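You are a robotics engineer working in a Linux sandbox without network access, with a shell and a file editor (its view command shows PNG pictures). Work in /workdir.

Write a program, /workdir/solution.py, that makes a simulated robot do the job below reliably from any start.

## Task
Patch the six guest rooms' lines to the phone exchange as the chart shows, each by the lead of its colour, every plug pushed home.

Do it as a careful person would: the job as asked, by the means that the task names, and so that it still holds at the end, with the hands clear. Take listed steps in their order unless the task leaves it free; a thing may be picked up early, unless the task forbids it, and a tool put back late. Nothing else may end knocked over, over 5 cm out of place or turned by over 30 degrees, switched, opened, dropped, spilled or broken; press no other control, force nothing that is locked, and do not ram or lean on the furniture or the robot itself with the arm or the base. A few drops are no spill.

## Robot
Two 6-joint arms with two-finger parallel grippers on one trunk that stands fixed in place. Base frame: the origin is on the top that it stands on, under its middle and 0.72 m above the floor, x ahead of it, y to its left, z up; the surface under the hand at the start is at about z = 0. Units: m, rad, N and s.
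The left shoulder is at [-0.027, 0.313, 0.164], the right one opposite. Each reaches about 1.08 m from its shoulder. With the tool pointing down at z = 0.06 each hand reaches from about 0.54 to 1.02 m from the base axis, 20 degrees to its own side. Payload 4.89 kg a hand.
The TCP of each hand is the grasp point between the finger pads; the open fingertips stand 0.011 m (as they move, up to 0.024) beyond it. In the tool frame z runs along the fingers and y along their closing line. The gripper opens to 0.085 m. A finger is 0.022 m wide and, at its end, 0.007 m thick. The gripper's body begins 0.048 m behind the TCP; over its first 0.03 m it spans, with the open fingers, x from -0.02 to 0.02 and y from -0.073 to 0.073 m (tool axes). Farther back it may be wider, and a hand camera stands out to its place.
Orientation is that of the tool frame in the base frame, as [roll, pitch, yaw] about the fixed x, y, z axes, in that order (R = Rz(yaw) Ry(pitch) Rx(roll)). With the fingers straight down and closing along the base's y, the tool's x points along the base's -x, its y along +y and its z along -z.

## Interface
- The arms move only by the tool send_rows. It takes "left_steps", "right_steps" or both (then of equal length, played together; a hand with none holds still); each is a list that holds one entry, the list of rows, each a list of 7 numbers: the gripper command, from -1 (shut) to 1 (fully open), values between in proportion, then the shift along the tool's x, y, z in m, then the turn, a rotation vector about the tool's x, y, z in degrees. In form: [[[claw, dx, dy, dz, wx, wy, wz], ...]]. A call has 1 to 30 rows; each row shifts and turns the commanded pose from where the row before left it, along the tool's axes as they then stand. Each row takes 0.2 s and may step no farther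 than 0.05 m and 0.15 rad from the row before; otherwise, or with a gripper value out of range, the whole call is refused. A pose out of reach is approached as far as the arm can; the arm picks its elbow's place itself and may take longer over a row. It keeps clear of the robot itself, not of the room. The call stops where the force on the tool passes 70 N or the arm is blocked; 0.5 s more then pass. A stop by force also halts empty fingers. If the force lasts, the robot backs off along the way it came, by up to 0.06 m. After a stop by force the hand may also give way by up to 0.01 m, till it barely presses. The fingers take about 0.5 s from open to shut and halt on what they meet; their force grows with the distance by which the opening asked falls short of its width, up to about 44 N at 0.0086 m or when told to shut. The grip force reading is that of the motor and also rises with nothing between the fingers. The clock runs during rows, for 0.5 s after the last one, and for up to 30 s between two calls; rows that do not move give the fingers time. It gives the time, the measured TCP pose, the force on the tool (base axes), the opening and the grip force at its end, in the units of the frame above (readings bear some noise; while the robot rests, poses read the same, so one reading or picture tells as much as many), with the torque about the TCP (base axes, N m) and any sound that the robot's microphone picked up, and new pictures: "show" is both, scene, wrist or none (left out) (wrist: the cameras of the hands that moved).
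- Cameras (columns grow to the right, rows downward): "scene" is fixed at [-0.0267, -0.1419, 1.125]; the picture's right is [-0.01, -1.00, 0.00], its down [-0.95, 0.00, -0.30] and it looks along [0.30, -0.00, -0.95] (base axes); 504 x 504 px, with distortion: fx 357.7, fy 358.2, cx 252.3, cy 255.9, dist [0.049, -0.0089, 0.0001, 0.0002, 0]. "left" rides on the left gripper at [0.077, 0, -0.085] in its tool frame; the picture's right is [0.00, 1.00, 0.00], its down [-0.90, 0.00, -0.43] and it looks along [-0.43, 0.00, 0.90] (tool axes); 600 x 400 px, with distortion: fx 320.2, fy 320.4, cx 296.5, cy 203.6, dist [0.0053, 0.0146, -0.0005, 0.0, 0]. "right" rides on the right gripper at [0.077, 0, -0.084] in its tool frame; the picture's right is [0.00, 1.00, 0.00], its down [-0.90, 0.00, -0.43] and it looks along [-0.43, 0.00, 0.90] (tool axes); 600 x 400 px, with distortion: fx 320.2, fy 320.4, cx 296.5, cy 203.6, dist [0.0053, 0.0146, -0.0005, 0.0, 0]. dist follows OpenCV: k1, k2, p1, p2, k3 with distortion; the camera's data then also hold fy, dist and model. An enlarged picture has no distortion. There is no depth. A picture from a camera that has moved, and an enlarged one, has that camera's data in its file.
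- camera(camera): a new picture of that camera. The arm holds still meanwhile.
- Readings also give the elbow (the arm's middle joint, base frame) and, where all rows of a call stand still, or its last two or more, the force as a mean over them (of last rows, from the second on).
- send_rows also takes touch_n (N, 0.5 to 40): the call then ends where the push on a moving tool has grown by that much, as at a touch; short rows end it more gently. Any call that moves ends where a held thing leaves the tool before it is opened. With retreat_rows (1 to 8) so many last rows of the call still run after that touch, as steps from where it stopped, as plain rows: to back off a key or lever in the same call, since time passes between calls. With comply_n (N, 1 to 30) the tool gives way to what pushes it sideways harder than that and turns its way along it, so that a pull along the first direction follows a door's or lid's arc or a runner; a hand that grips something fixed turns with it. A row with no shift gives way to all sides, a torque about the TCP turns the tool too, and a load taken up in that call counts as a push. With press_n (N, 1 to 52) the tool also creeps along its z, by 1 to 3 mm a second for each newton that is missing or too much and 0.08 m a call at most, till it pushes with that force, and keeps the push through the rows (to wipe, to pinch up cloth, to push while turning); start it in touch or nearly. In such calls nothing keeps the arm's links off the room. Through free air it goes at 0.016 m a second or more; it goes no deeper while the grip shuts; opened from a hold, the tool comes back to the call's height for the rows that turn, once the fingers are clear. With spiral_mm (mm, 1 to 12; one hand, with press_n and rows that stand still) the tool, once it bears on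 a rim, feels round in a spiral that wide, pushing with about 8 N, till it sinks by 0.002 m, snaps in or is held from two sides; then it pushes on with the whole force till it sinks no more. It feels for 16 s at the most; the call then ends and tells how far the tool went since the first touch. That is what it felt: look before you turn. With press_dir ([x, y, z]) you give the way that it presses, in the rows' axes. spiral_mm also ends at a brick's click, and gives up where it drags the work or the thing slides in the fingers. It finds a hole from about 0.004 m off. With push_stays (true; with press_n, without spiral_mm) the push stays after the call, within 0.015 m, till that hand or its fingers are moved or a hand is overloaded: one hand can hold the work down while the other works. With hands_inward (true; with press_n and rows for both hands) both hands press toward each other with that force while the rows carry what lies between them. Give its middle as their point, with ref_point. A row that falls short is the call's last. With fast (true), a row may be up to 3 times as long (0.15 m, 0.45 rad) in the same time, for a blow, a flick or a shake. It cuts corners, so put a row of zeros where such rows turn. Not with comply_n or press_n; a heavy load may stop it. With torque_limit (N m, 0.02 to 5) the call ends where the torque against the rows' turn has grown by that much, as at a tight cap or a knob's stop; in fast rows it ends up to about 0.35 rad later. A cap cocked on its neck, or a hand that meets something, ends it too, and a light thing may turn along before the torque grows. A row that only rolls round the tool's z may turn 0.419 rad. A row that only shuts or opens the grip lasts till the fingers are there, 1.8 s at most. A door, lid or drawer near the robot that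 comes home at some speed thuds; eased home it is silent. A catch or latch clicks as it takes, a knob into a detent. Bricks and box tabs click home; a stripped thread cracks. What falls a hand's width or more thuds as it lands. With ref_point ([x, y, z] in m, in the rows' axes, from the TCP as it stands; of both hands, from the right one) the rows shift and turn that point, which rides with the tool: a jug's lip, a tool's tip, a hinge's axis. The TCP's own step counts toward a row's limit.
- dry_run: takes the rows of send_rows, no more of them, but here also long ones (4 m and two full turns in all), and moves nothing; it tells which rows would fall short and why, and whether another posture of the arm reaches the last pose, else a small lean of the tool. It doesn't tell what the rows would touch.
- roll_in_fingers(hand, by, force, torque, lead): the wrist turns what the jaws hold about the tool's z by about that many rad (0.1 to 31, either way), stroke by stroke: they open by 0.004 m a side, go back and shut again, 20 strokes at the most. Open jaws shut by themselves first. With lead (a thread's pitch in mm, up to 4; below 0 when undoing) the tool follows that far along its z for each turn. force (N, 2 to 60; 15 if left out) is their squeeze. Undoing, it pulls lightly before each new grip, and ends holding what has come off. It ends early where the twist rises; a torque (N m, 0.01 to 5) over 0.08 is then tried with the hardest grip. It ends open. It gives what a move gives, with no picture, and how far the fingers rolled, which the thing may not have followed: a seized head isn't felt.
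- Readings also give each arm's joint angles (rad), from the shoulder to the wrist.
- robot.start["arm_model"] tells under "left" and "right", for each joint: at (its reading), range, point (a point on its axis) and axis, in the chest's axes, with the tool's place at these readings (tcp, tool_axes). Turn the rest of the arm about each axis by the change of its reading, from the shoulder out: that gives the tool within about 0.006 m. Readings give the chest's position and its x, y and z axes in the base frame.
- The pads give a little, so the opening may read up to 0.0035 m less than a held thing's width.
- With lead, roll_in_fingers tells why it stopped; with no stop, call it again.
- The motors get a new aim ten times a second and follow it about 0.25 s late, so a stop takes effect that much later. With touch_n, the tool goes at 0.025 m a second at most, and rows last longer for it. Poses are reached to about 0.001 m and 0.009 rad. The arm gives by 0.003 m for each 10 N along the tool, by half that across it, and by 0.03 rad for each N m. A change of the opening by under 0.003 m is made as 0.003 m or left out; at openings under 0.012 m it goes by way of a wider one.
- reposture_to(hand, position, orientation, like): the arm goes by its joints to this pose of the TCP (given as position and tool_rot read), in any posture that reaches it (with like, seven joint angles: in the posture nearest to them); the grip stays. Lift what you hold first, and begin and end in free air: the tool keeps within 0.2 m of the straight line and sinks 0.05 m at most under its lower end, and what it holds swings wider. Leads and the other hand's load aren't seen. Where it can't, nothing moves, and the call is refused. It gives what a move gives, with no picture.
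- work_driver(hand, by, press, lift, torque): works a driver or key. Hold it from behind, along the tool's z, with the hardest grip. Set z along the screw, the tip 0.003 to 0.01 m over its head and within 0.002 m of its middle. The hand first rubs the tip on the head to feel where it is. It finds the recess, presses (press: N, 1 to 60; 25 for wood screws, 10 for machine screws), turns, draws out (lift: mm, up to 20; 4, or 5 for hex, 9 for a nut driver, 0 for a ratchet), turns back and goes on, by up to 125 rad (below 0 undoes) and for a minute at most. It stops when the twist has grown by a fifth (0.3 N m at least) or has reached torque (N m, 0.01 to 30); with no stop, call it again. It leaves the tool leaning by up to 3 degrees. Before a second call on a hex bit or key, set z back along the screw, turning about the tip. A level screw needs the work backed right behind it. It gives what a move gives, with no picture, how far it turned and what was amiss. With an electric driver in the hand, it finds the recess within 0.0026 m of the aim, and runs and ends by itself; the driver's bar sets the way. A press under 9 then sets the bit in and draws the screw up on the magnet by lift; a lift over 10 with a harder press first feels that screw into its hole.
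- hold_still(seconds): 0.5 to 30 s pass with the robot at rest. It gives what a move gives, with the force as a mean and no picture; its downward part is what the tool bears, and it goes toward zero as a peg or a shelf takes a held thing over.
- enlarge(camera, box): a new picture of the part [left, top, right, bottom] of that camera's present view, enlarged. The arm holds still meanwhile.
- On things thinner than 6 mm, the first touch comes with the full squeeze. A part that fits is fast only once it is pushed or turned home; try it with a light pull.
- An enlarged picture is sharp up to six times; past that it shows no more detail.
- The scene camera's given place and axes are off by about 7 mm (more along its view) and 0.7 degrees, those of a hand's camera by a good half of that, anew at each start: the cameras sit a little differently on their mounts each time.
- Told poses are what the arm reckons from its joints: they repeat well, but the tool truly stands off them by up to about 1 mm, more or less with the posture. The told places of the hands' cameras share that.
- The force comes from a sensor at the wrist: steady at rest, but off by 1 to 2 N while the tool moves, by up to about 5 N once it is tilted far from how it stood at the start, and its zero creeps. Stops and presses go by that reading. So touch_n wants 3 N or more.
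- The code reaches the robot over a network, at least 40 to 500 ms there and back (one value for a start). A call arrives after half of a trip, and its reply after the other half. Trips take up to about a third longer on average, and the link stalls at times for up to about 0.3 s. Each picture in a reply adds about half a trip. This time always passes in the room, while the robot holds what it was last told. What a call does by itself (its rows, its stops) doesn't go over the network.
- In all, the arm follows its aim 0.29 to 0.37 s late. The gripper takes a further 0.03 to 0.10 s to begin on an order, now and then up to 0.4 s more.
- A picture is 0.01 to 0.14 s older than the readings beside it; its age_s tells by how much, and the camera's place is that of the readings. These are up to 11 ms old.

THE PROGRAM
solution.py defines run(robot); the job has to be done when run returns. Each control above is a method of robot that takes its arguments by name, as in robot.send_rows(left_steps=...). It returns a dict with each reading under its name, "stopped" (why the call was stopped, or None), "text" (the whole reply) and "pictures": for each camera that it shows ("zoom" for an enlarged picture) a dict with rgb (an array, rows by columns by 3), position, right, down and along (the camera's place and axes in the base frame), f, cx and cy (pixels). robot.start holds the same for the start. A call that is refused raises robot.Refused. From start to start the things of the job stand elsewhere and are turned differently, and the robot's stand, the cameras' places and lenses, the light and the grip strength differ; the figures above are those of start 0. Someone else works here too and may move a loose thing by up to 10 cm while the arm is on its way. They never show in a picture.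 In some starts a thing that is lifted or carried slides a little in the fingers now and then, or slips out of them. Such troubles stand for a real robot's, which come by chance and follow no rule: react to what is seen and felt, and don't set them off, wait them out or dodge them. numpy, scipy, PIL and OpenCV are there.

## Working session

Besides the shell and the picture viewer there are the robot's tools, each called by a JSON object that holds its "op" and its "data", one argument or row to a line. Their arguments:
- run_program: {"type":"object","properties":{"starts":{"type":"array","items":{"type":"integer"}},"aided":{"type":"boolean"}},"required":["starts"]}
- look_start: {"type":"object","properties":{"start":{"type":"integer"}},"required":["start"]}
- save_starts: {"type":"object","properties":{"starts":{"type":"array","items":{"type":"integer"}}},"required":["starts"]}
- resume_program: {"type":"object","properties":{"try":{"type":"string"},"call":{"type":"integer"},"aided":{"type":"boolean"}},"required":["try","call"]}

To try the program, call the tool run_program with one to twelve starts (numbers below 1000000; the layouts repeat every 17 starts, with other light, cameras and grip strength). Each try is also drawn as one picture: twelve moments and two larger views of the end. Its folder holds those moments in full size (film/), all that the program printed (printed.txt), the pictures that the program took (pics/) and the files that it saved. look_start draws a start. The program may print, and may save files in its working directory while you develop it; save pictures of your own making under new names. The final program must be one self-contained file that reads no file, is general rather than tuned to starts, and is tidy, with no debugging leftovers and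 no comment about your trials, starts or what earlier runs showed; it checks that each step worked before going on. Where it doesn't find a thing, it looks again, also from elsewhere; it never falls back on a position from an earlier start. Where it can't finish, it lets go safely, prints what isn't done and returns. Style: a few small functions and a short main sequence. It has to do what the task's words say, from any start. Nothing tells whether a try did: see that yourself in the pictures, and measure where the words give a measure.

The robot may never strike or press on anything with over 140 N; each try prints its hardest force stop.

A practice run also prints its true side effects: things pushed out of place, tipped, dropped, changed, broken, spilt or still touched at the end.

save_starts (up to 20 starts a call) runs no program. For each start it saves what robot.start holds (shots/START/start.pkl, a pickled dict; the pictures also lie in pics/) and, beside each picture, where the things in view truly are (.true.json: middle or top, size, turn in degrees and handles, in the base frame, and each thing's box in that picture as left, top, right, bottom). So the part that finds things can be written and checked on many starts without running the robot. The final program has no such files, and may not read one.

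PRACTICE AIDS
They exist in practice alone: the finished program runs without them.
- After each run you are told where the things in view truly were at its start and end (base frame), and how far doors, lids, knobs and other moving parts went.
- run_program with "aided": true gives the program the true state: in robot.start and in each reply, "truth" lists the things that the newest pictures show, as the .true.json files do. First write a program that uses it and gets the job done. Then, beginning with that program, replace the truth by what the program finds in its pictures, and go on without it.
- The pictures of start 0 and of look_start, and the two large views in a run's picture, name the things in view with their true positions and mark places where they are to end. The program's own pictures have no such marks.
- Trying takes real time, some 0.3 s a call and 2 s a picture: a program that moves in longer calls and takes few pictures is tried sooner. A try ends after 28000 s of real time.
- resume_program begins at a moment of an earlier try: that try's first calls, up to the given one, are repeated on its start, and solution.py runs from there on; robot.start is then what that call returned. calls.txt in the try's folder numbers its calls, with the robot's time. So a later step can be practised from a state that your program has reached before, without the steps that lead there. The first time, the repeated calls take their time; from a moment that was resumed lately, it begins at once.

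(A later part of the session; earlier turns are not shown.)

View /workdir/v/a.png

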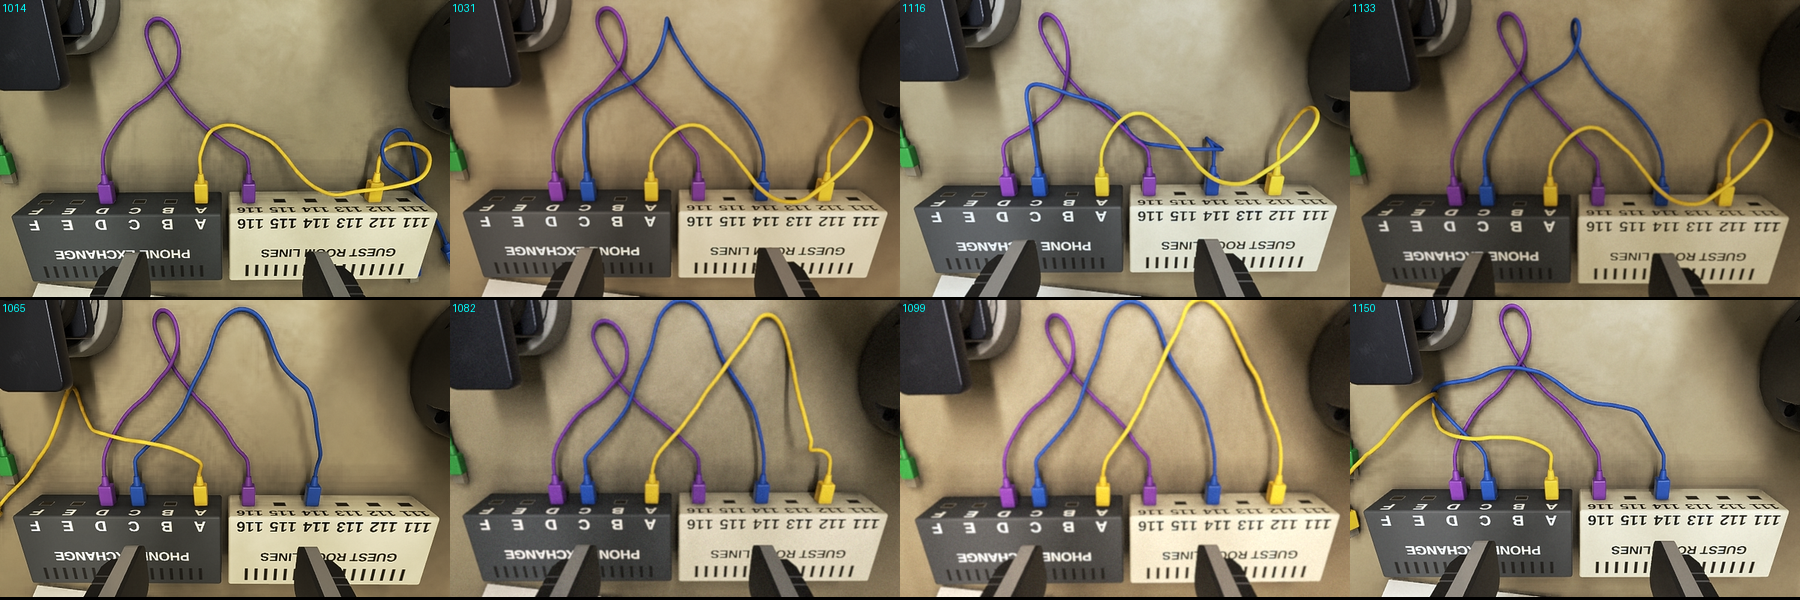

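```bash
cd /workdir && cat mk.sh && wc -l src/*.py && cat src/a_base.py src/b_arm.py
```

```text
cd /workdir; cat src/[a-z]_*.py src/dev_log.py $1 > solution.py; python3 names.py
   99 src/a_base.py
  162 src/b_arm.py
   89 src/c_boxes.py
   43 src/collect.py
   73 src/d_chart.py
   44 src/dev_log.py
  189 src/e_leads.py
   40 src/e_leadz_held.py
  361 src/f_desk.py
  583 src/g_work.py
   23 src/reach.py
 1706 total
"""Patch the guest rooms' lines to the phone exchange as the chart shows."""
import contextlib
import functools
import itertools
from dataclasses import dataclass

import cv2
import numpy as np
from scipy import ndimage
from scipy.optimize import least_squares, linear_sum_assignment
from scipy.spatial import ConvexHull
from scipy.spatial.distance import cdist
from scipy.spatial.transform import Rotation

MM = 0.001


class Trouble(Exception):
    """A step did not work."""


# ---------------------------------------------------------------- poses and pictures

def pose(position=(0, 0, 0), yaw=0.0, pitch=0.0, roll=0.0):
    """A 4 x 4 transform; the angles are in degrees."""
    result = np.eye(4)
    result[:3, :3] = Rotation.from_euler("xyz", [roll, pitch, yaw], degrees=True).as_matrix()
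    result[:3, 3] = position
    return result


def shift(x=0.0, y=0.0, z=0.0):
    result = np.eye(4)
    result[:3, 3] = x, y, z
    return result


def inv(frame):
    return np.linalg.inv(frame)


def apply(frame, points):
    return np.asarray(points, float) @ frame[:3, :3].T + frame[:3, 3]


def apart(frame, other):
    return np.linalg.norm(frame[:3, 3] - other[:3, 3])


def yaw_of(frame):
    return np.degrees(np.arctan2(-frame[0, 1], frame[1, 1]))


def wrap(angle):
    return (angle + 180.0) % 360.0 - 180.0


def grid(*axes):
    return np.stack(np.meshgrid(*axes, indexing="ij"), -1)


def sample(image, pixels):
    """Values of an image at a two-dimensional array of pixel positions."""
    return cv2.remap(image, pixels.astype(np.float32), None, cv2.INTER_LINEAR,
                     borderMode=cv2.BORDER_REPLICATE)


class View:
    """A picture with its camera; `mount` corrects the camera's told pose."""

    def __init__(self, picture, mount):
        self.rgb = np.asarray(picture["rgb"], np.float32)
        self.size = np.array(self.rgb.shape[1::-1])
        self.focal = np.array([picture["f"], picture.get("fy", picture["f"])])
        self.centre = np.array([picture["cx"], picture["cy"]])
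        if picture.get("dist") is not None:
            matrix = np.vstack([np.column_stack([np.diag(self.focal), self.centre]), [0, 0, 1]])
            self.rgb = cv2.undistort(self.rgb, matrix, np.asarray(picture["dist"], float))
        axes = np.column_stack([picture["right"], picture["down"], picture["along"]])
        self.told = pose(picture["position"])
        self.told[:3, :3] = Rotation.from_matrix(axes).as_matrix()
        self.frame = self.told @ mount

    def project(self, points):
        local = (np.asarray(points) - self.frame[:3, 3]) @ self.frame[:3, :3]
        return self.centre + self.focal * local[..., :2] / np.maximum(local[..., 2:], 1e-3)

    def shows(self, points, margin=0):
        pixels = self.project(points)
        return np.all((pixels >= margin) & (pixels <= self.size - 1 - margin), -1)

    def rays(self, pixels):
        flat = (np.asarray(pixels, float) - self.centre) / self.focal
        return np.concatenate([flat, np.ones_like(flat[..., :1])], -1) @ self.frame[:3, :3].T

    def at_height(self, pixels, z):
        """Where the rays through these pixels meet the level plane at height z."""
        rays = self.rays(pixels)
        return self.frame[:3, 3] + rays * (z - self.frame[2, 3]) / np.minimum(rays[..., 2:], -1e-3)


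# ---------------------------------------------------------------- the arms

# A hand's frame lies where the fingers hold a plug: x ahead (away from the camera), z up the
# fingers. A "place" is that frame as (x, y, z, yaw, pitch, roll), with the yaw not wrapped.
TOOL_IN_HAND = pose((0, 0, 21 * MM), pitch=180)
FULL_GAP, MOST_ROWS, MOST_HEADING = 85 * MM, 30, 130
WRIST, WRIST_LINK, WRIST_OFFSET = (0, 0, 0.263), 0.1, 0.127
SHOULDER_LEVEL, SHOULDER_OFFSET, UPPER_ARM, FOREARM, LINK_RADIUS = 0.164, 0.138, 0.425, 0.392, 0.06


def frame_of(place):
    return pose(place[:3], *place[3:])


def place_of(frame, near_yaw=0.0):
    roll, pitch, yaw = Rotation.from_matrix(frame[:3, :3]).as_euler("xyz", degrees=True)
    return np.array([*frame[:3, 3], near_yaw + wrap(yaw - near_yaw), pitch, roll])


def at_level(place, z):
    return np.array([*place[:2], z, *place[3:]])


def twist(vector):
    """The transform of a shift and a rotation vector."""
    result = shift(*vector[:3])
    result[:3, :3] = cv2.Rodrigues(np.array(vector[3:6], float))[0]
    return result


class Arm:
    """One arm with its gripper and camera."""

    def __init__(self, robot, side):
        self.robot, self.side = robot, side
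        self.sign = 1 if side == "left" else -1
        self.reply = robot.start
        self.base = np.array(robot.start["arm_model"][side]["point"][0][:2])
        self.gap = FULL_GAP
        self.heard, self.way_back = "", []
        self.mount, self.boxes, self.table_tint = np.eye(4), None, None
        self.aim = place_of(self.frame)
        self.first_view = View(robot.camera(camera=side)["pictures"][side], self.mount)
        self.camera_in_hand = inv(self.frame) @ self.first_view.told

    def read(self, name):
        return np.array(self.reply[f"{self.side}_{name}"])

    @property
    def frame(self):
        tool = pose(self.read("position"), *np.degrees(self.read("tool_rot")[::-1]))
        return tool @ inv(TOOL_IN_HAND)

    def radius(self, frame):
        """How far the wrist stands from the arm's base with the hand at this frame."""
        return np.linalg.norm(apply(frame, WRIST)[:2] - self.base)

    def heading(self, frame):
        x, y = apply(frame, WRIST)[:2] - self.base
        return np.degrees(np.arctan2(y, x) + self.sign * np.arcsin(min(1, WRIST_OFFSET / np.hypot(x, y))))

    def place_for(self, frame):
        """The frame as a place, with the yaw that keeps the wrist within its range."""
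        return place_of(frame, self.heading(frame))

    def joints(self, frame):
        """The arm's corners from shoulder to wrist with the hand at this frame; None if out of reach."""
        plane = pose((*self.base, SHOULDER_LEVEL), self.heading(frame))
        link = np.cross(plane[:3, 1], frame[:3, 2])
        out, side, up = apply(inv(plane), apply(frame, WRIST) - WRIST_LINK * link / np.linalg.norm(link))
        span = np.hypot(out, up)
        if not 0.11 < span < UPPER_ARM + FOREARM - 0.01 or abs(yaw_of(plane)) > MOST_HEADING:
            return None
        lift = np.arctan2(up, out) + np.arccos((UPPER_ARM ** 2 + span ** 2 - FOREARM ** 2) / (2 * UPPER_ARM * span))
        x, y, z = UPPER_ARM * np.cos(lift), -self.sign * SHOULDER_OFFSET, UPPER_ARM * np.sin(lift)
        return apply(plane, [(0, 0, 0), (0, y, 0), (x, y, z), (x, 0, z), (out, 0, up), (out, side, up)])

    def path(self, places, step, turn, first=None):
        """The way from the present aim or a first place through these places, cut into steps."""
        path = []
        for start, end in zip([self.aim if first is None else first, *places], places):
            change = np.subtract(end, start)
            count = max(1, np.linalg.norm(change[:3]) / step, np.linalg.norm(change[3:]) / turn)
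            path += list(np.linspace(start, end, int(np.ceil(count)) + 1)[1:])
        return path

    def rows(self, path):
        rows, tool = [], frame_of(self.aim) @ TOOL_IN_HAND
        for place in path:
            move = inv(tool) @ frame_of(place) @ TOOL_IN_HAND
            way = move[:3, 3].round(4)
            angles = Rotation.from_matrix(move[:3, :3]).as_rotvec(degrees=True).round(2)
            rows.append([2 * float(self.gap) / FULL_GAP - 1, *way.tolist(), *angles.tolist()])
            tool = tool @ twist([*way, *np.radians(angles)])
        return rows

    def can_reach(self, *places):
        paths = [self.path(places, 0.02 * coarse, 8 * coarse) for coarse in (1, 1.5, 2.2, 3.5, 8)]
        rows = self.rows(next((path for path in paths if len(path) <= MOST_ROWS), paths[-1]))
        try:
            reply = self.robot.dry_run(**{f"{self.side}_steps": [rows]})
        except self.robot.Refused:
            return False
        return "would fall short" not in reply["text"]

    def move(self, *places, step=0.04, turn=6.5, **options):
        """Go through the places; tells whether the last was reached without a stop."""
        path = [self.aim, *self.path(places, step, turn)]
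        rows = self.rows(path[1:])
        for first in range(0, len(rows), MOST_ROWS):
            self.reply = self.robot.send_rows(**{f"{self.side}_steps": [rows[first:first + MOST_ROWS]]}, **options)
            self.heard += " ".join(line for line in self.reply["text"].splitlines() if "heard" in line)
            if self.reply["stopped"] or "out of reach" in self.reply["text"]:
                misses = [apart(frame_of(place), self.frame) + abs(wrap(place[3] - yaw_of(self.frame))) * MM for place in path]
                self.way_back = path[np.argmin(misses)::-1]
                self.aim = place_of(self.frame, self.way_back[0][3])
                return False
        self.aim = np.array(places[-1], float)
        return True

    def go(self, *places, **options):
        """A move through free air, after which the reading corrects the aim."""
        arrived = self.move(*places, **options)
        error = place_of(self.frame, self.aim[3]) - self.aim
        self.aim = self.aim + error * np.where(np.abs(error) > [1.5 * MM] * 3 + [0.8] * 3, 1.0, 0.35)
        return arrived

    def go_back(self, **options):
        """After a stop, ease off and return the way the hand came."""
        way = self.way_back
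        self.go(*way[:2], step=5 * MM)
        self.go(*way[2:], way[-1], **options)

    def go_or_return(self, *places, **options):
        arrived = self.go(*places, **options)
        if not arrived:
            self.go_back(**options)
        return arrived

    def set_gap(self, gap):
        self.gap = gap
        self.move(self.aim)

    def viewpoint(self, point, distance, yaw=0.0, pitch=0.0, slant=18.0):
        """The place from which the camera sees a point at `slant` degrees to the fingers."""
        sight = distance * np.array([np.sin(np.radians(slant)), 0, -np.cos(np.radians(slant))])
        offset = self.camera_in_hand[:3, 3] + sight
        return place_of(pose(point, yaw, pitch) @ shift(*-offset), yaw)

    def look(self, points=None):
        """A picture from the hand's camera, enlarged to the given points."""
        if points is None:
            return View(self.robot.camera(camera=self.side)["pictures"][self.side], self.mount)
        whole = self.first_view
        whole.frame = self.frame @ self.camera_in_hand @ self.mount
        pixels = whole.project(np.reshape(points, (-1, 3)))
        size = whole.size * np.clip(np.max(np.ptp(pixels, axis=0) / whole.size), 0.18, 0.95)
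        corner = np.clip((pixels.min(0) + pixels.max(0) - size) / 2, 0, whole.size - size)
        box = [int(round(edge)) for edge in (*corner, *(corner + size))]
        return View(self.robot.enlarge(camera=self.side, box=box)["pictures"]["zoom"], self.mount)
```

```bash
cd /workdir && cat src/g_work.py
```

```text
# ---------------------------------------------------------------- choosing how to take a lead

HOVER = shift(z=0.08)
CORD_GAP = 18 * MM
ANY_GRIPS = [pose(pitch=lean) @ pose(yaw=yaw) for yaw in (0, 180) for lean in (0, 12, -12, 25, -25, 38, -38)]
SEARCH_SPOTS = [(x, y, 0) for x in (-0.28, -0.08, 0.12, 0.3) for y in (-0.6, -0.37, -0.12, 0.12, 0.37, 0.6)]


@dataclass
class Grasp:
    """A hand's frame around a plug or its cord.

    `grip` is that frame as seen from the plug, and `jack` the one to which it can go straight.
    """
    cost: float
    arm: Arm
    plug: Plug
    frame: np.ndarray
    grip: np.ndarray
    gap: float
    jack: Jack = None
    by_cord: bool = False


def has_room(desk, arm, frame, gap, from_idle_arm=-0.01):
    """Whether the open hand fits there, clear of the furniture, the cartons, the seated plugs and the idle arm."""
    points = apply(frame, hand_outline(gap))
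    low = points[points[:, 2] < 0.066]
    in_carton = [desk.overview.label_at(low * [1, 1, 0] + [0, 0, z]) == CARTON for z in (0.012, 0.05)]
    return (arm.radius(frame) > 0.225 and not np.all(in_carton, axis=0).any()
            and clearance(low, desk.seated.values()) > 0 and desk.room(arm, frame, gap) > 2.5 * MM
            and clearance(points, desk.idle_links[arm]) > from_idle_arm)


def clutter(plug, frame, gap):
    """How much of other leads lies between the open fingers, and of any lead under their tips."""
    ys = np.linspace(-1, 1, 30) * (gap / 2 + 9 * MM)
    labels = plug.sight.label_at(apply(frame, grid(np.arange(-13, 14, 2) * MM, ys, [0])[:, :, 0]))
    return np.mean((labels <= WHITE) & ((labels != plug.colour) | (np.abs(ys) > gap / 2)))


def awkwardness(desk, arm, plug, frame, gap, shyness):
    """What speaks against putting the open hand there; infinite if it does not fit. `shyness` weighs clutter."""
    points = apply(frame, hand_outline(gap))
    plugs = [*desk.seated.values(), *(other.solid for other in plug.sight.plugs if other.is_clear)]
    to_plugs = clearance(points[points[:, 2] < 0.045], plugs)
    if to_plugs < 0 or not has_room(desk, arm, frame, gap):
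        return np.inf
    lean = np.degrees(np.arccos(min(1, frame[2, 2])))
    return (lean / 30 + max(0, 5 - to_plugs / MM) / 12 + shyness * clutter(plug, frame, gap)
            + 0.3 * (arm not in desk.working) + desk.tries_near(frame, 0.012))


def off_table(frame, gap):
    """The shift along z that keeps the open fingers just above the table."""
    return shift(z=max(0, 0.9 * MM - apply(frame, hand_outline(gap))[:, 2].min()))


def plug_grasps(desk, plug, jacks):
    """The ways to take a plug by its body; those in which it can go straight to the first jack cost least."""
    hands = [(arm, grip, jack, 1.5 * rank) for rank, jack in enumerate(jacks) for arm, grip in desk.hands[jack]]
    hands += itertools.product(desk.arms, ANY_GRIPS, [None], [2.5])
    postures = [(WIDE_GAP, 0), *((NARROW_GAP, roll) for roll in (0, 10, -10, 20, -20))]
    for (arm, grip, jack, cost), (gap, roll) in itertools.product(hands, postures):
        tilted = plug.frame @ pose(roll=roll)
        raised = off_table(tilted @ grip, gap) @ grip
        if raised[2, 3] < 5 * MM and not (jack and abs(roll) > 10):
            frame = tilted @ raised
            turn = arm.place_for(frame)[3] - arm.place_for(jack.frame(arm) @ grip)[3] if jack else 0
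            cost += 9 * bool(jack and desk.no_direct)  # DEV
            cost += (awkwardness(desk, arm, plug, frame, gap, 3) + abs(roll) / 10 + 0.8 * (grip[1, 1] < 0)
                     + 2 * (abs(turn) > 200) + 4 * max(0, 0.8 - plug.score))
            yield Grasp(cost, arm, plug, frame, raised, gap, jack)


def cord_grasps(desk, plug):
    """The ways to take a lead by its cord, the nearer to the plug the better."""
    bits = list(plug.sight.find_cord(plug.colour)) + [plug.frame @ shift(-26 * MM, 0, -PLUG_LEVEL)] * plug.is_clear
    bits.sort(key=lambda bit: apart(bit, plug.frame))
    for bit in bits[:18] + bits[18:54:2]:
        length = apart(bit, plug.frame)
        if any(np.linalg.norm(seat - bit[:3, 3]) < min(0.17, 0.06 + length / 2) for seat in desk.seats(plug.colour)):
            continue
        bit = bit @ pose(yaw=180 * ((inv(bit) @ plug.frame)[0, 3] < 0))
        bit = min((bit @ shift(y=aside * MM) for aside in (0, 2, -2, 4, -4)),
                  key=lambda frame: clutter(plug, frame @ shift(z=2 * MM), CORD_GAP))
        for arm, grip in itertools.product(desk.arms, ANY_GRIPS):
            frame = off_table(bit @ grip, CORD_GAP) @ bit @ grip
            cost = 3.5 + awkwardness(desk, arm, plug, frame, CORD_GAP, 20) + 0.8 * (grip[1, 1] < 0) + 15 * length
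            yield Grasp(cost, arm, plug, frame, shift(-min(length, 0.06)) @ grip, CORD_GAP, by_cord=True)


def grasps(desk, plugs, jacks):
    """All the ways to take these plugs; of a lead's two, the one nearer to the boxes goes first."""
    for plug in plugs:
        for grasp in itertools.chain(plug_grasps(desk, plug, jacks) if plug.is_clear else [], cord_grasps(desk, plug)):
            grasp.cost += 12 * abs(desk.local(plug.frame[:3, 3])[1])
            if np.isfinite(grasp.cost):
                yield grasp


def choose(desk, options):
    """The cheapest grasp that its arm reaches, with the route to the place above it."""
    refused = []
    for grasp in sorted(options, key=lambda grasp: grasp.cost):
        arm, place = grasp.arm, grasp.arm.place_for(grasp.frame)
        near = [other.frame for other in refused
                if other.arm is arm and other.by_cord == grasp.by_cord and apart(grasp.frame, other.frame) < 0.04]
        if len(near) > (10 if grasp.by_cord else 20) or any(np.allclose(grasp.frame, frame, atol=0.01) for frame in near):
            continue
        desk.use(arm)
        arm.gap = grasp.gap
        places = desk.route(arm, place_of(grasp.frame @ HOVER, place[3]), then=[place])
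        if places is not None:
            return grasp, places
        refused.append(grasp)
    raise Trouble("no hand fits around the lead")


def search(desk, colour):
    """Looks for a lead: where it was last seen, at what may be its plug or cord, and ever farther off."""
    last = desk.last_seen.get(colour, desk.middle[:3, 3])
    hints = [(last, 1), *((spot, 0) for spot in apply(desk.middle, SEARCH_SPOTS))]
    hints += [(seat - (0.07, 0, 0), 0.15) for seat in desk.seats(colour)]
    visited = []
    while hints:
        hints.sort(key=lambda hint: hint[1] - np.linalg.norm(hint[0] - last))
        spot, _ = hints.pop()
        if (desk.local(spot)[0] > DESK_BEHIND - 0.08 or clearance(spot + (0, 0, 0.07), desk.solids) < 0
                or any(np.linalg.norm(spot - other) < 0.1 for other in visited)):
            continue
        visited.append(spot)
        if sight := desk.survey(spot):
            cord = list(sight.find_cord(colour))
            hints += [(plug.frame[:3, 3], 0.3) for plug in sight.plugs if plug.colour == colour and plug.score > 0.4]
            hints += [(bit[:3, 3], 0.1) for bit in cord if not sight.view.shows(bit[:3, 3], margin=40)]
            yield sight, cord


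def loose_plugs(desk, colour):
    """A lead's loose plugs or, if none shows clearly, the best guess at its loose end."""
    guesses, start = [], [*desk.seats(colour), desk.middle[:3, 3]][0]
    for looks, (sight, cord) in enumerate(search(desk, colour)):
        plugs = [plug for plug in sight.plugs if plug.colour == colour and plug.in_view]
        if any(plug.is_clear and desk.tries_near(plug.frame, 0.015) < 6 for plug in plugs):
            return [plug for plug in plugs if plug.is_clear]
        guesses += plugs + [Plug(colour, bit, min(0.3, np.linalg.norm(bit[:3, 3] - start) / 3), sight) for bit in cord]
        if looks >= 6 and len(guesses) > 10:
            return [max(guesses, key=lambda guess: guess.score - 0.07 * desk.tries_near(guess.frame, 0.03))]
    raise Trouble("the lead was not found")


def look_closer(desk, grasp):
    """The plug as it shows from above the grasp; the earlier guess if it does not show clearly."""
    arm, aimed = grasp.arm, grasp.plug
    around = apply(pose(grasp.frame[:3, 3], yaw_of(grasp.frame)), block([-0.055, 0.055], [-0.085, 0.085], [0]))
    arm.robot.tag = 'hover'  # DEV
    sight = desk.see(arm, arm.look(around))
    near = [plug for plug in sight.plugs if plug.colour == aimed.colour and apart(plug.frame, aimed.frame) < 0.015]
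    shown = [aimed, *(plug for plug in sight.plugs if plug.is_clear)]
    sight.plugs += [plug for plug in desk.overview.plugs if all(apart(plug.frame, other.frame) > 0.012 for other in shown)]
    if not (near or grasp.by_cord):
        raise Trouble("the plug is no longer there")
    return [plug for plug in near if plug.is_clear] or [Plug(aimed.colour, aimed.frame, aimed.score * bool(near), sight)]


def hover_over(desk, plugs, jacks):
    """Bring a hand above the handiest plug, looking again until the grasp is settled."""
    grasp, places = choose(desk, grasps(desk, plugs, jacks))
    for _ in range(3):
        if not grasp.arm.go_or_return(*places):
            break
        before, (grasp, places) = grasp, choose(desk, grasps(desk, look_closer(desk, grasp), jacks))
        if grasp.arm is before.arm and apart(grasp.frame, before.frame) < 0.03 and np.allclose(grasp.frame, before.frame, atol=0.25):
            break
    print('  grasp', grasp.arm.side, 'cord' if grasp.by_cord else 'direct' if grasp.jack else 'relay', 'score %.2f' % grasp.plug.score, (desk.local(grasp.frame[:3, 3]) * 1e3).round(), place_of(grasp.frame)[3:].round(), grasp.gap, grasp.arm.robot.error(grasp.plug))  # DEV
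    desk.tried.append(grasp.frame)
    if not grasp.arm.go_or_return(*places[-1:] if apart(grasp.arm.frame, frame_of(places[-1])) < 0.02 else places):
        raise Trouble("the hand did not get above the lead")
    return grasp


# ---------------------------------------------------------------- taking, carrying and laying down

ON_ITS_SIDE, FLAT, ASKEW = 14.45 * MM, 15.7 * MM, 21.5 * MM
LIFTED_CORD, FREE_CORD = 0.15, 0.35
GENTLE = 8

# Shapes to give a lead whose plug lies tipped: how far it is drawn from a seated end, or spread from a loose one.
LEAD_SHAPES = [(0.385, 0.13), (0.22, 0.2), (0.41, 0.08), (0.3, 0.25), (0.17, 0.16)]


def holds(grasp):
    least, most = (1 * MM, 9 * MM) if grasp.by_cord else (12.5 * MM, ASKEW)
    return least < grasp.arm.read("finger_gap") < most


def holds_flat(arm):
    return ON_ITS_SIDE < arm.read("finger_gap") < FLAT


def lower(arm, place):
    """Go down to a place, slowly at the end; tells whether nothing was in the way."""
    start = place + (arm.aim - place) * min(1, 0.018 / np.linalg.norm((arm.aim - place)[:3]))
    return arm.go(*np.linspace(start, place, 9), step=5 * MM, touch_n=GENTLE) or apart(arm.frame, frame_of(place)) < 4 * MM


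def rise(arm):
    """Draw the hand back along its fingers, and up to the height at which it carries."""
    hand = frame_of(arm.aim)
    way = np.clip((CARRY_LEVEL - hand[2, 3]) / hand[2, 2], 0.01, 0.09 if hand[2, 2] > 0.7 else 0.015)
    back = place_of(hand @ shift(z=way), arm.aim[3])
    return arm.go(back, at_level(back, max(back[2], CARRY_LEVEL)), step=5 * MM, touch_n=GENTLE)


def let_go(arm, least_gap=CORD_GAP):
    arm.set_gap(np.clip(arm.read("finger_gap") + 6 * MM, least_gap, FULL_GAP))
    any(rise(arm) for _ in range(2))


def lift(arm):
    """Lift a lead; one that lies under a patched cord is first drawn out from beneath it."""
    low = arm.aim + [0, 0, 3 * MM, 0, 0, 0]
    if rise(arm):
        return True
    arm.go(low, step=3 * MM)
    outs = [low + [x, y, 0, 0, 0, 0] for x, y in ((-0.05, 0), (-0.03, 0.04), (-0.03, -0.04))]
    out = next((out for out in outs if arm.can_reach(out)), None)
    return out is not None and arm.go_or_return(out, step=3 * MM, touch_n=GENTLE) and rise(arm)


def take(desk, grasp):
    """Go down, shut the fingers and lift."""
    arm = grasp.arm
    if not lower(arm, place_of(grasp.frame, arm.aim[3])):
        rise(arm)
        raise Trouble("something is in the way of the fingers")
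    arm.set_gap(0)
    print('  took', arm.read("finger_gap"), arm.read("gripper_force"))  # DEV
    if not (holds(grasp) and lift(arm) and holds(grasp)):
        raise Trouble("the lead did not come up in the fingers")


def carry(desk, grasp, goal, then):
    """Carry the lead to the goal, stopping if it catches; False if there is no way there."""
    arm = grasp.arm
    places = desk.route(arm, goal, then)
    if places is None:
        return False
    way = np.array(arm.path(places, 0.02, 90))[:, :3]
    if desk.over_boxes(way, 0.02).any():
        desk.draped.add(grasp.plug.colour)
    if arm.go(*places, step=0.02, touch_n=GENTLE) and holds(grasp):
        return True
    if holds(grasp):
        arm.go_back(touch_n=GENTLE)
    desk.last_seen[grasp.plug.colour] = arm.frame[:3, 3]
    desk.tried += [frame_of(place) @ inv(grasp.grip) for place in then]
    raise Trouble("the lead caught or slipped on the way")


def draw_clear(desk, arm, seat):
    """Raise the slack between a seated plug and the held one, and let it down well in front of the boxes."""
    start = arm.aim
    for lane, length in ((-0.16, 0.36), (-0.11, 0.36), (-0.11, 0.3), (-0.07, 0.3)):
        low = desk.in_lane(start, lane, CARRY_LEVEL)
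        high = at_level(low, seat[2] + np.sqrt(max(0.01, length ** 2 - np.sum((low[:2] - seat[:2]) ** 2))))
        places = round_base(arm, [start, high, low, start])
        if arm.can_reach(*places):
            print('  draw', lane, length, high[2].round(2))  # DEV
            arm.go_or_return(*places, step=0.02, touch_n=GENTLE)
            return


def unhandiness(desk, spot, jacks):
    """How hard it would be to take a plug from this spot straight to one of the jacks, from 0 to 5."""
    frames = [(arm, spot @ grip) for jack in jacks for arm, grip in desk.hands[jack]]
    costs = [np.clip(60 * max(0.275 - arm.radius(frame), arm.radius(frame) - 0.88), 0, 5) for arm, frame in frames]
    for cost, (arm, frame) in sorted(zip(costs, frames), key=lambda item: item[0]):
        if (desk.room(arm, frame, WIDE_GAP) > 0.012 and desk.room(arm, frame @ HOVER @ HOVER, WIDE_GAP) > 0.01
                and has_room(desk, arm, frame, WIDE_GAP, from_idle_arm=0.025)):
            return cost
    return 5


def cord_needed(desk, seat, point):
    """The length of the way from a seated plug to a point, round the corner of the boxes."""
    x, y, _ = desk.local(point)
    corner = apply(desk.middle, (min(x, -0.05), np.clip(y, -BOX_SPACING, BOX_SPACING), 0))
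    return np.linalg.norm((seat - corner)[:2]) + np.linalg.norm((point - corner)[:2])


def strain(desk, plug, lying, spot, shape):
    """How ill a spot suits the lead's other end. `shape`, if any, is the span and spread to give the lead."""
    span, spread = shape or (FREE_CORD, 0.06)
    cost = 0
    for seat in desk.seats(plug.colour):
        slack = span - cord_needed(desk, seat, spot[:3, 3])
        cost += 70 * abs(slack) if shape else 40 * max(0, -slack)
    for twin in other_plugs(desk, plug):
        if twin.colour == plug.colour:
            beside, moved = apply(inv(lying), [twin.frame[:3, 3], spot[:3, 3]])[:, 1]
            cost += 30 * max(0, spread - (beside - moved) * np.sign(beside))
    return cost


def other_plugs(desk, plug):
    return [other for other in desk.overview.plugs if other.is_clear and apart(other.frame, plug.frame) > 0.012]


def free_spots(desk, grasp, jacks, shape):
    """Costs and frames of the spots in the open to which a plug could be moved.

    A cord that is pushed back or bent aside arches up and tips its plug over. So the spots fan out
    from a point on the cord, and those that draw it a little straighter cost least.
    """
    plug, lying = grasp.plug, grasp.frame @ inv(grasp.grip)
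    lying = pose((*lying[:2, 3], PLUG_LEVEL), yaw_of(lying))
    solids = [*desk.solids, *CAMERA_POLE, *(other.solid for other in other_plugs(desk, plug))]
    for pull, swing in itertools.product(np.arange(-0.16, 0.25, 0.02), np.arange(-96, 97, 8)):
        pivot = lying @ pose((min(pull, 0) - LIFTED_CORD, 0, 0), swing)
        spot = pivot @ pose((max(pull, 0) + LIFTED_CORD, 0, 0), swing / 4)
        around = apply(spot, block(np.arange(-35, 36, 5), np.arange(-24, 25, 3), [0]) * MM)
        room, tail = clearance(around, solids), apply(spot, block([-0.12, -0.09, -0.06], [0], [0]))
        if (room < 0.01 or desk.over_boxes(around).any() or clearance(tail, desk.solids) < 0
                or min(np.linalg.norm(spot[:2, 3] - arm.base) for arm in desk.arms) < 0.14):
            continue
        labels = desk.overview.label_at(around)
        cost = 25 * np.mean(labels < BARE) - 21 * np.mean(labels == plug.colour) + 1.5 * np.mean(labels == HIDDEN)
        cost += 25 * max(0, 0.02 - pull) + 4 * max(0, pull) + (swing / 50) ** 2 + strain(desk, plug, lying, spot, shape)
        cost += 30 * max(0, 0.04 - room) + 8 * max(0, desk.local(spot[:3, 3])[0] - 0.17)
        yield cost + unhandiness(desk, spot, jacks) + 0.5 * desk.tries_near(spot, 0.03), spot


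def ways_to_lay(desk, grasp, spots, gap):
    """The spot and the hand's place for each way to lay a plug down, the best first."""
    options = [(cost + abs(roll) / 30, roll, spot) for cost, spot in spots for roll in (0, 20, -20)]
    arm, offered = grasp.arm, []
    for _, roll, spot in sorted(options, key=lambda option: option[0]):
        frame = spot @ pose(roll=roll) @ grasp.grip
        frame = shift(z=1 * MM) @ off_table(frame, gap) @ frame
        place, spine = arm.place_for(frame), apply(frame, np.linspace((0, 0, 0), WRIST, 5))
        if (arm.radius(frame) > 0.24 and abs(place[3] - arm.place_for(grasp.frame)[3]) < 200
                and cdist(spine[:, :2], [(0, 0), *(each.base for each in desk.arms)]).min() > 0.14
                and not any(roll == other_roll and apart(spot, other) < 0.03 for other, other_roll in offered)
                and all(has_room(desk, arm, frame @ shift(z=back), gap) for back in (0, 0.015))):
            offered.append((spot, roll))
            arm.roll = f'{_:.1f} {roll}'  # DEV
            yield spot, place


def lay_down(desk, grasp, jacks, shapes):
    """Lay the plug where it can be taken anew; if its cord had tipped it, give the lead the next shape."""
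    arm, gap = grasp.arm, CORD_GAP if grasp.by_cord else WIDE_GAP
    tipped = bool(grasp.jack) or not (grasp.by_cord or holds_flat(arm))
    spots = free_spots(desk, grasp, jacks, next(shapes) if tipped else None)
    for spot, place in itertools.islice(ways_to_lay(desk, grasp, spots, gap), 25):
        if carry(desk, grasp, at_level(place, CARRY_LEVEL), [place]):
            print('  lay', arm.roll, (desk.local(spot[:3, 3]) * 1e3).round(), round(yaw_of(spot)), 'TIPPED' * tipped)  # DEV
            lower(arm, place)
            peek(grasp, spot)  # DEV
            let_go(arm, gap)
            desk.straighten(arm)
            desk.last_seen[grasp.plug.colour] = spot[:3, 3]
            return
    raise Trouble("no free spot is in reach")


def hoist(desk, grasp):
    """Raise a cord that is held far from its plug until the plug trails near; tells whether that was done."""
    arm, start, length = grasp.arm, grasp.arm.aim, apart(grasp.frame, grasp.plug.frame)
    high = at_level(start, min(1.3 * length, 0.33))
    for seat in desk.seats(grasp.plug.colour):
        way = high[:3] - seat
        high[:3] = seat + way * np.linalg.norm(grasp.frame[:3, 3] - seat) / np.linalg.norm(way)
    places = round_base(arm, [start, high, start])
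    if length < 0.12 or not (desk.is_free(arm, places) and arm.can_reach(*places)):
        return False
    print('  hoist', round(length, 2), (desk.local(high[:3]) * 1e3).round())  # DEV
    arm.go_or_return(*places, step=0.02, touch_n=GENTLE)
    desk.last_seen[grasp.plug.colour] = (grasp.frame[:3, 3] + grasp.plug.frame[:3, 3]) / 2
    set_down(desk)
    return True


def set_down(desk):
    """Lower whatever a hand still holds until it rests, and let go."""
    for arm in desk.arms:
        if arm.gap == 0:
            if arm.read("finger_gap") > 1 * MM and arm.aim[2] > 0.02:
                lower(arm, at_level(arm.aim, 0.012))
            let_go(arm)
            desk.straighten(arm)


# ---------------------------------------------------------------- plugging in

def aimed_grip(desk, grasp, jack):
    """Look how the plug really sits in the fingers; the grip by which to aim it, or None."""
    arm = grasp.arm
    expected = arm.frame @ inv(grasp.grip)
    arm.robot.tag = 'held'  # DEV
    score, x, z, pitch = fit_held_plug(arm.look(apply(expected, [(-0.034, 0, 0), (0.04, 0, 0)])), expected)
    arm.robot.note(grip=grasp.grip, colour=grasp.plug.colour)  # DEV
    print(f'  held {score:.2f} x {x / MM:.1f} z {z / MM:.1f} pitch {pitch:.1f} gap', arm.read("finger_gap"), arm.robot.error(Plug(grasp.plug.colour, expected, 0, None)))  # DEV
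    nose = shift(NOSE_TIP - 3 * MM)
    for slant in np.clip([0, pitch / 2, pitch], -6, 6) if score > -0.3 else []:
        grip = nose @ pose(pitch=slant) @ inv(nose) @ inv(pose((x, 0, z), pitch=pitch)) @ grasp.grip
        if grip[2, 2] > 0.955 and desk.room(arm, jack.frame(arm) @ grip, FLAT) > 0.5 * MM and arm.can_reach(*jack.approach(arm, grip)):
            return grip
    return None


def push(arm, jack, grip, depth):
    """Aim the nose so deep into the jack; how deep it got and how hard it is pushed."""
    arm.move(place_of(jack.frame(arm, depth) @ grip, arm.aim[3]), step=2 * MM)
    reached = (inv(jack.frame(arm, 0)) @ arm.frame @ inv(grip))[0, 3]
    print(f'    push {depth / MM:.1f} -> {reached / MM:.1f}', arm.read("ft_force"), arm.heard)  # DEV
    return reached, -arm.read("ft_force") @ jack.frame(arm)[:3, 0]


def push_home(arm, jack, grip):
    """Push harder and harder until the plug snaps in, then ease off."""
    arm.heard = ""
    for depth in (20 * MM, 24 * MM, 28 * MM):
        reached, _ = push(arm, jack, grip, depth)
        if "snap" in arm.heard or reached < 4 * MM:
            break
    push(arm, jack, grip, reached)
    return "snap" in arm.heard


def insert(arm, jack, grip):
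    """Feel for the jack's mouth, and push the plug home where its nose goes in freely."""
    for y, z in np.array([(0, 0), (0, -1.7), (0, 1.7), (1.5, 0), (-1.5, 0), (0, -3.4), (0, 3.4)]) * MM:
        aimed = shift(0, y, z) @ grip
        _, idle = push(arm, jack, aimed, -3 * MM)
        if arm.read("finger_gap") < 12.5 * MM:
            break
        _, force = push(arm, jack, aimed, 6 * MM)
        if force - idle < 12 and push_home(arm, jack, aimed):
            print(f'  in at {y / MM:.1f} {z / MM:.1f}')  # DEV
            return True
        push(arm, jack, aimed, -3 * MM)
    print('  NOT IN')  # DEV
    return False


def plug_in(desk, grasp):
    """Take the held plug to its jack and push it home; tells whether this grasp allowed that."""
    arm, jack = grasp.arm, grasp.jack
    above, front = jack.approach(arm, grasp.grip)
    if not (holds_flat(arm) and carry(desk, grasp, above, [front])):
        return False
    grip, colour = aimed_grip(desk, grasp, jack), grasp.plug.colour
    if grip is not None and colour in desk.draped and desk.seats(colour):
        desk.draped.discard(colour)
        draw_clear(desk, arm, desk.seats(colour)[0])
        grip = aimed_grip(desk, grasp, jack)
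    if grip is None:
        return False
    above, front = jack.approach(arm, grip)
    if arm.go(above) and lower(arm, front) and insert(arm, jack, grip):
        let_go(arm)
        return True
    rise(arm)
    return False


def connect(desk, colour, jacks):
    """Put a loose plug of this colour into one of the jacks, laying it down and taking it anew as needed."""
    desk.tried, shapes = [], itertools.cycle(LEAD_SHAPES)
    for attempt in range(12):
        if desk.arms[0].robot.moves > CAP: break  # DEV
        plugs = []
        try:
            print(f'{COLOURS[colour]} -> {jacks[0]}  call {desk.arms[0].robot.n} t {desk.arms[0].robot.state["time"]}')  # DEV
            plugs = loose_plugs(desk, colour)
            desk.overview = plugs[0].sight
            meddle(desk, plugs, jacks, attempt)  # DEV
            grasp = hover_over(desk, plugs, jacks)
            take(desk, grasp)
            if grasp.jack and plug_in(desk, grasp):
                seat = grasp.jack.frame(grasp.arm)[:3, 3]
                trail = grasp.plug.frame[:3, 3] - seat
                desk.last_seen[colour] = seat + trail * min(1, 0.22 / np.linalg.norm(trail)) - [0.03, 0, 0]
                desk.seat(grasp.jack)
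                print('  OTHER JACK' * (grasp.jack != jacks[0]))  # DEV
                return True
            if not hoist(desk, grasp):
                lay_down(desk, grasp, jacks, shapes)
        except Trouble as trouble:
            print(f"Trying the {COLOURS[colour]} lead again: {trouble}.")
            desk.tried += [plug.frame for plug in plugs]
            set_down(desk)
    return False


def patch(desk, colour):
    """Connect a lead's two ends, by preference first at the box on whose side it lies."""
    side = desk.local(desk.last_seen.get(colour, desk.middle[:3, 3]))[1]
    jacks = [jack for jack in ALL_JACKS[::1 if side > 0 else -1] if desk.wanted[jack] == colour and desk.hands[jack]]
    while (empty := [jack for jack in jacks if jack not in desk.seated]) and connect(desk, colour, empty):
        pass


def press_again(desk, jack, depth):
    """Take hold of a plug that sits only so deep in its jack, and push it home."""
    for arm, grip in desk.hands[jack]:
        desk.use(arm)
        arm.gap = NARROW_GAP
        above, around = jack.approach(arm, grip, depth)
        if desk.travel(arm, above, [around]):
            if lower(arm, around):
                arm.set_gap(0)
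                push_home(arm, jack, grip)
                arm.set_gap(NARROW_GAP)
            rise(arm)
            return


def inspect(desk):
    """Look at the jacks from straight above; how deep the plug sits in each that has its colour."""
    depths = {}
    for box in (GUESTS, EXCHANGE):
        sight = desk.survey(apply(desk.arms[0].boxes[box], (-2 * MM, 0, 0)), 0.095, 0.3, STRAIGHT_DOWN)
        arm = next(iter(desk.working))
        for jack in [jack for jack in ALL_JACKS if jack.box == box]:
            seat = jack.frame(arm)
            if sight and sight.view.shows(apply(seat, [*BODY, *BOOT])).all():
                plug = sight.fit_plug(desk.wanted[jack], seat[:3, 3], [yaw_of(seat)])
                x, y, _ = (inv(seat) @ plug.frame)[:3, 3]
                print('inspect', jack, COLOURS[plug.colour], round(plug.score, 2), round(x / MM, 1), round(y / MM, 1))  # DEV
                if plug.score > (0.15 if jack in desk.seated else 0.65) and abs(y) < 5 * MM:
                    depths[jack] = HOME + x
            elif jack in desk.seated:
                depths[jack] = HOME
    return depths


def check_jacks(desk):
    """Push in any plug that stands out, and note which jacks are served."""
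    for jack, depth in (depths := inspect(desk)).items():
        if depth < HOME - 2 * MM or jack not in desk.seated:
            print('PRESS AGAIN', jack, depth)  # DEV
            press_again(desk, jack, min(depth, HOME))
    desk.seated.clear()
    for jack in depths:
        desk.seat(jack)


def finish(desk):
    """Let go of everything, take the hands away and say what is not done."""
    set_down(desk)
    for arm in list(desk.working):
        with contextlib.suppress(Trouble):
            desk.park(arm)
    for jack in ALL_JACKS:
        if jack not in desk.seated:
            print(f"Not done: {jack} is not patched.")


def run(robot):
    robot = Tap(robot)  # DEV
    desk = Desk(robot)
    robot.desk = desk  # DEV
    try:
        get_to_know(desk)
        order = order_leads(desk)
        for _ in range(3):
            for colour in order:
                patch(desk, colour)
            check_jacks(desk)
            if robot.moves > CAP: break  # DEV
            if len(desk.seated) == len(ALL_JACKS):
                break
        desk.survey(apply(desk.middle, (-0.06, 0, 0)), 0.17)  # DEV
    except (Trouble, robot.Refused) as trouble:
        print(f"Giving up: {trouble}.")
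    finish(desk)
    print('LEFT', [str(j) for j in ALL_JACKS if j not in desk.seated], robot.n, robot.state['time'])  # DEV
```

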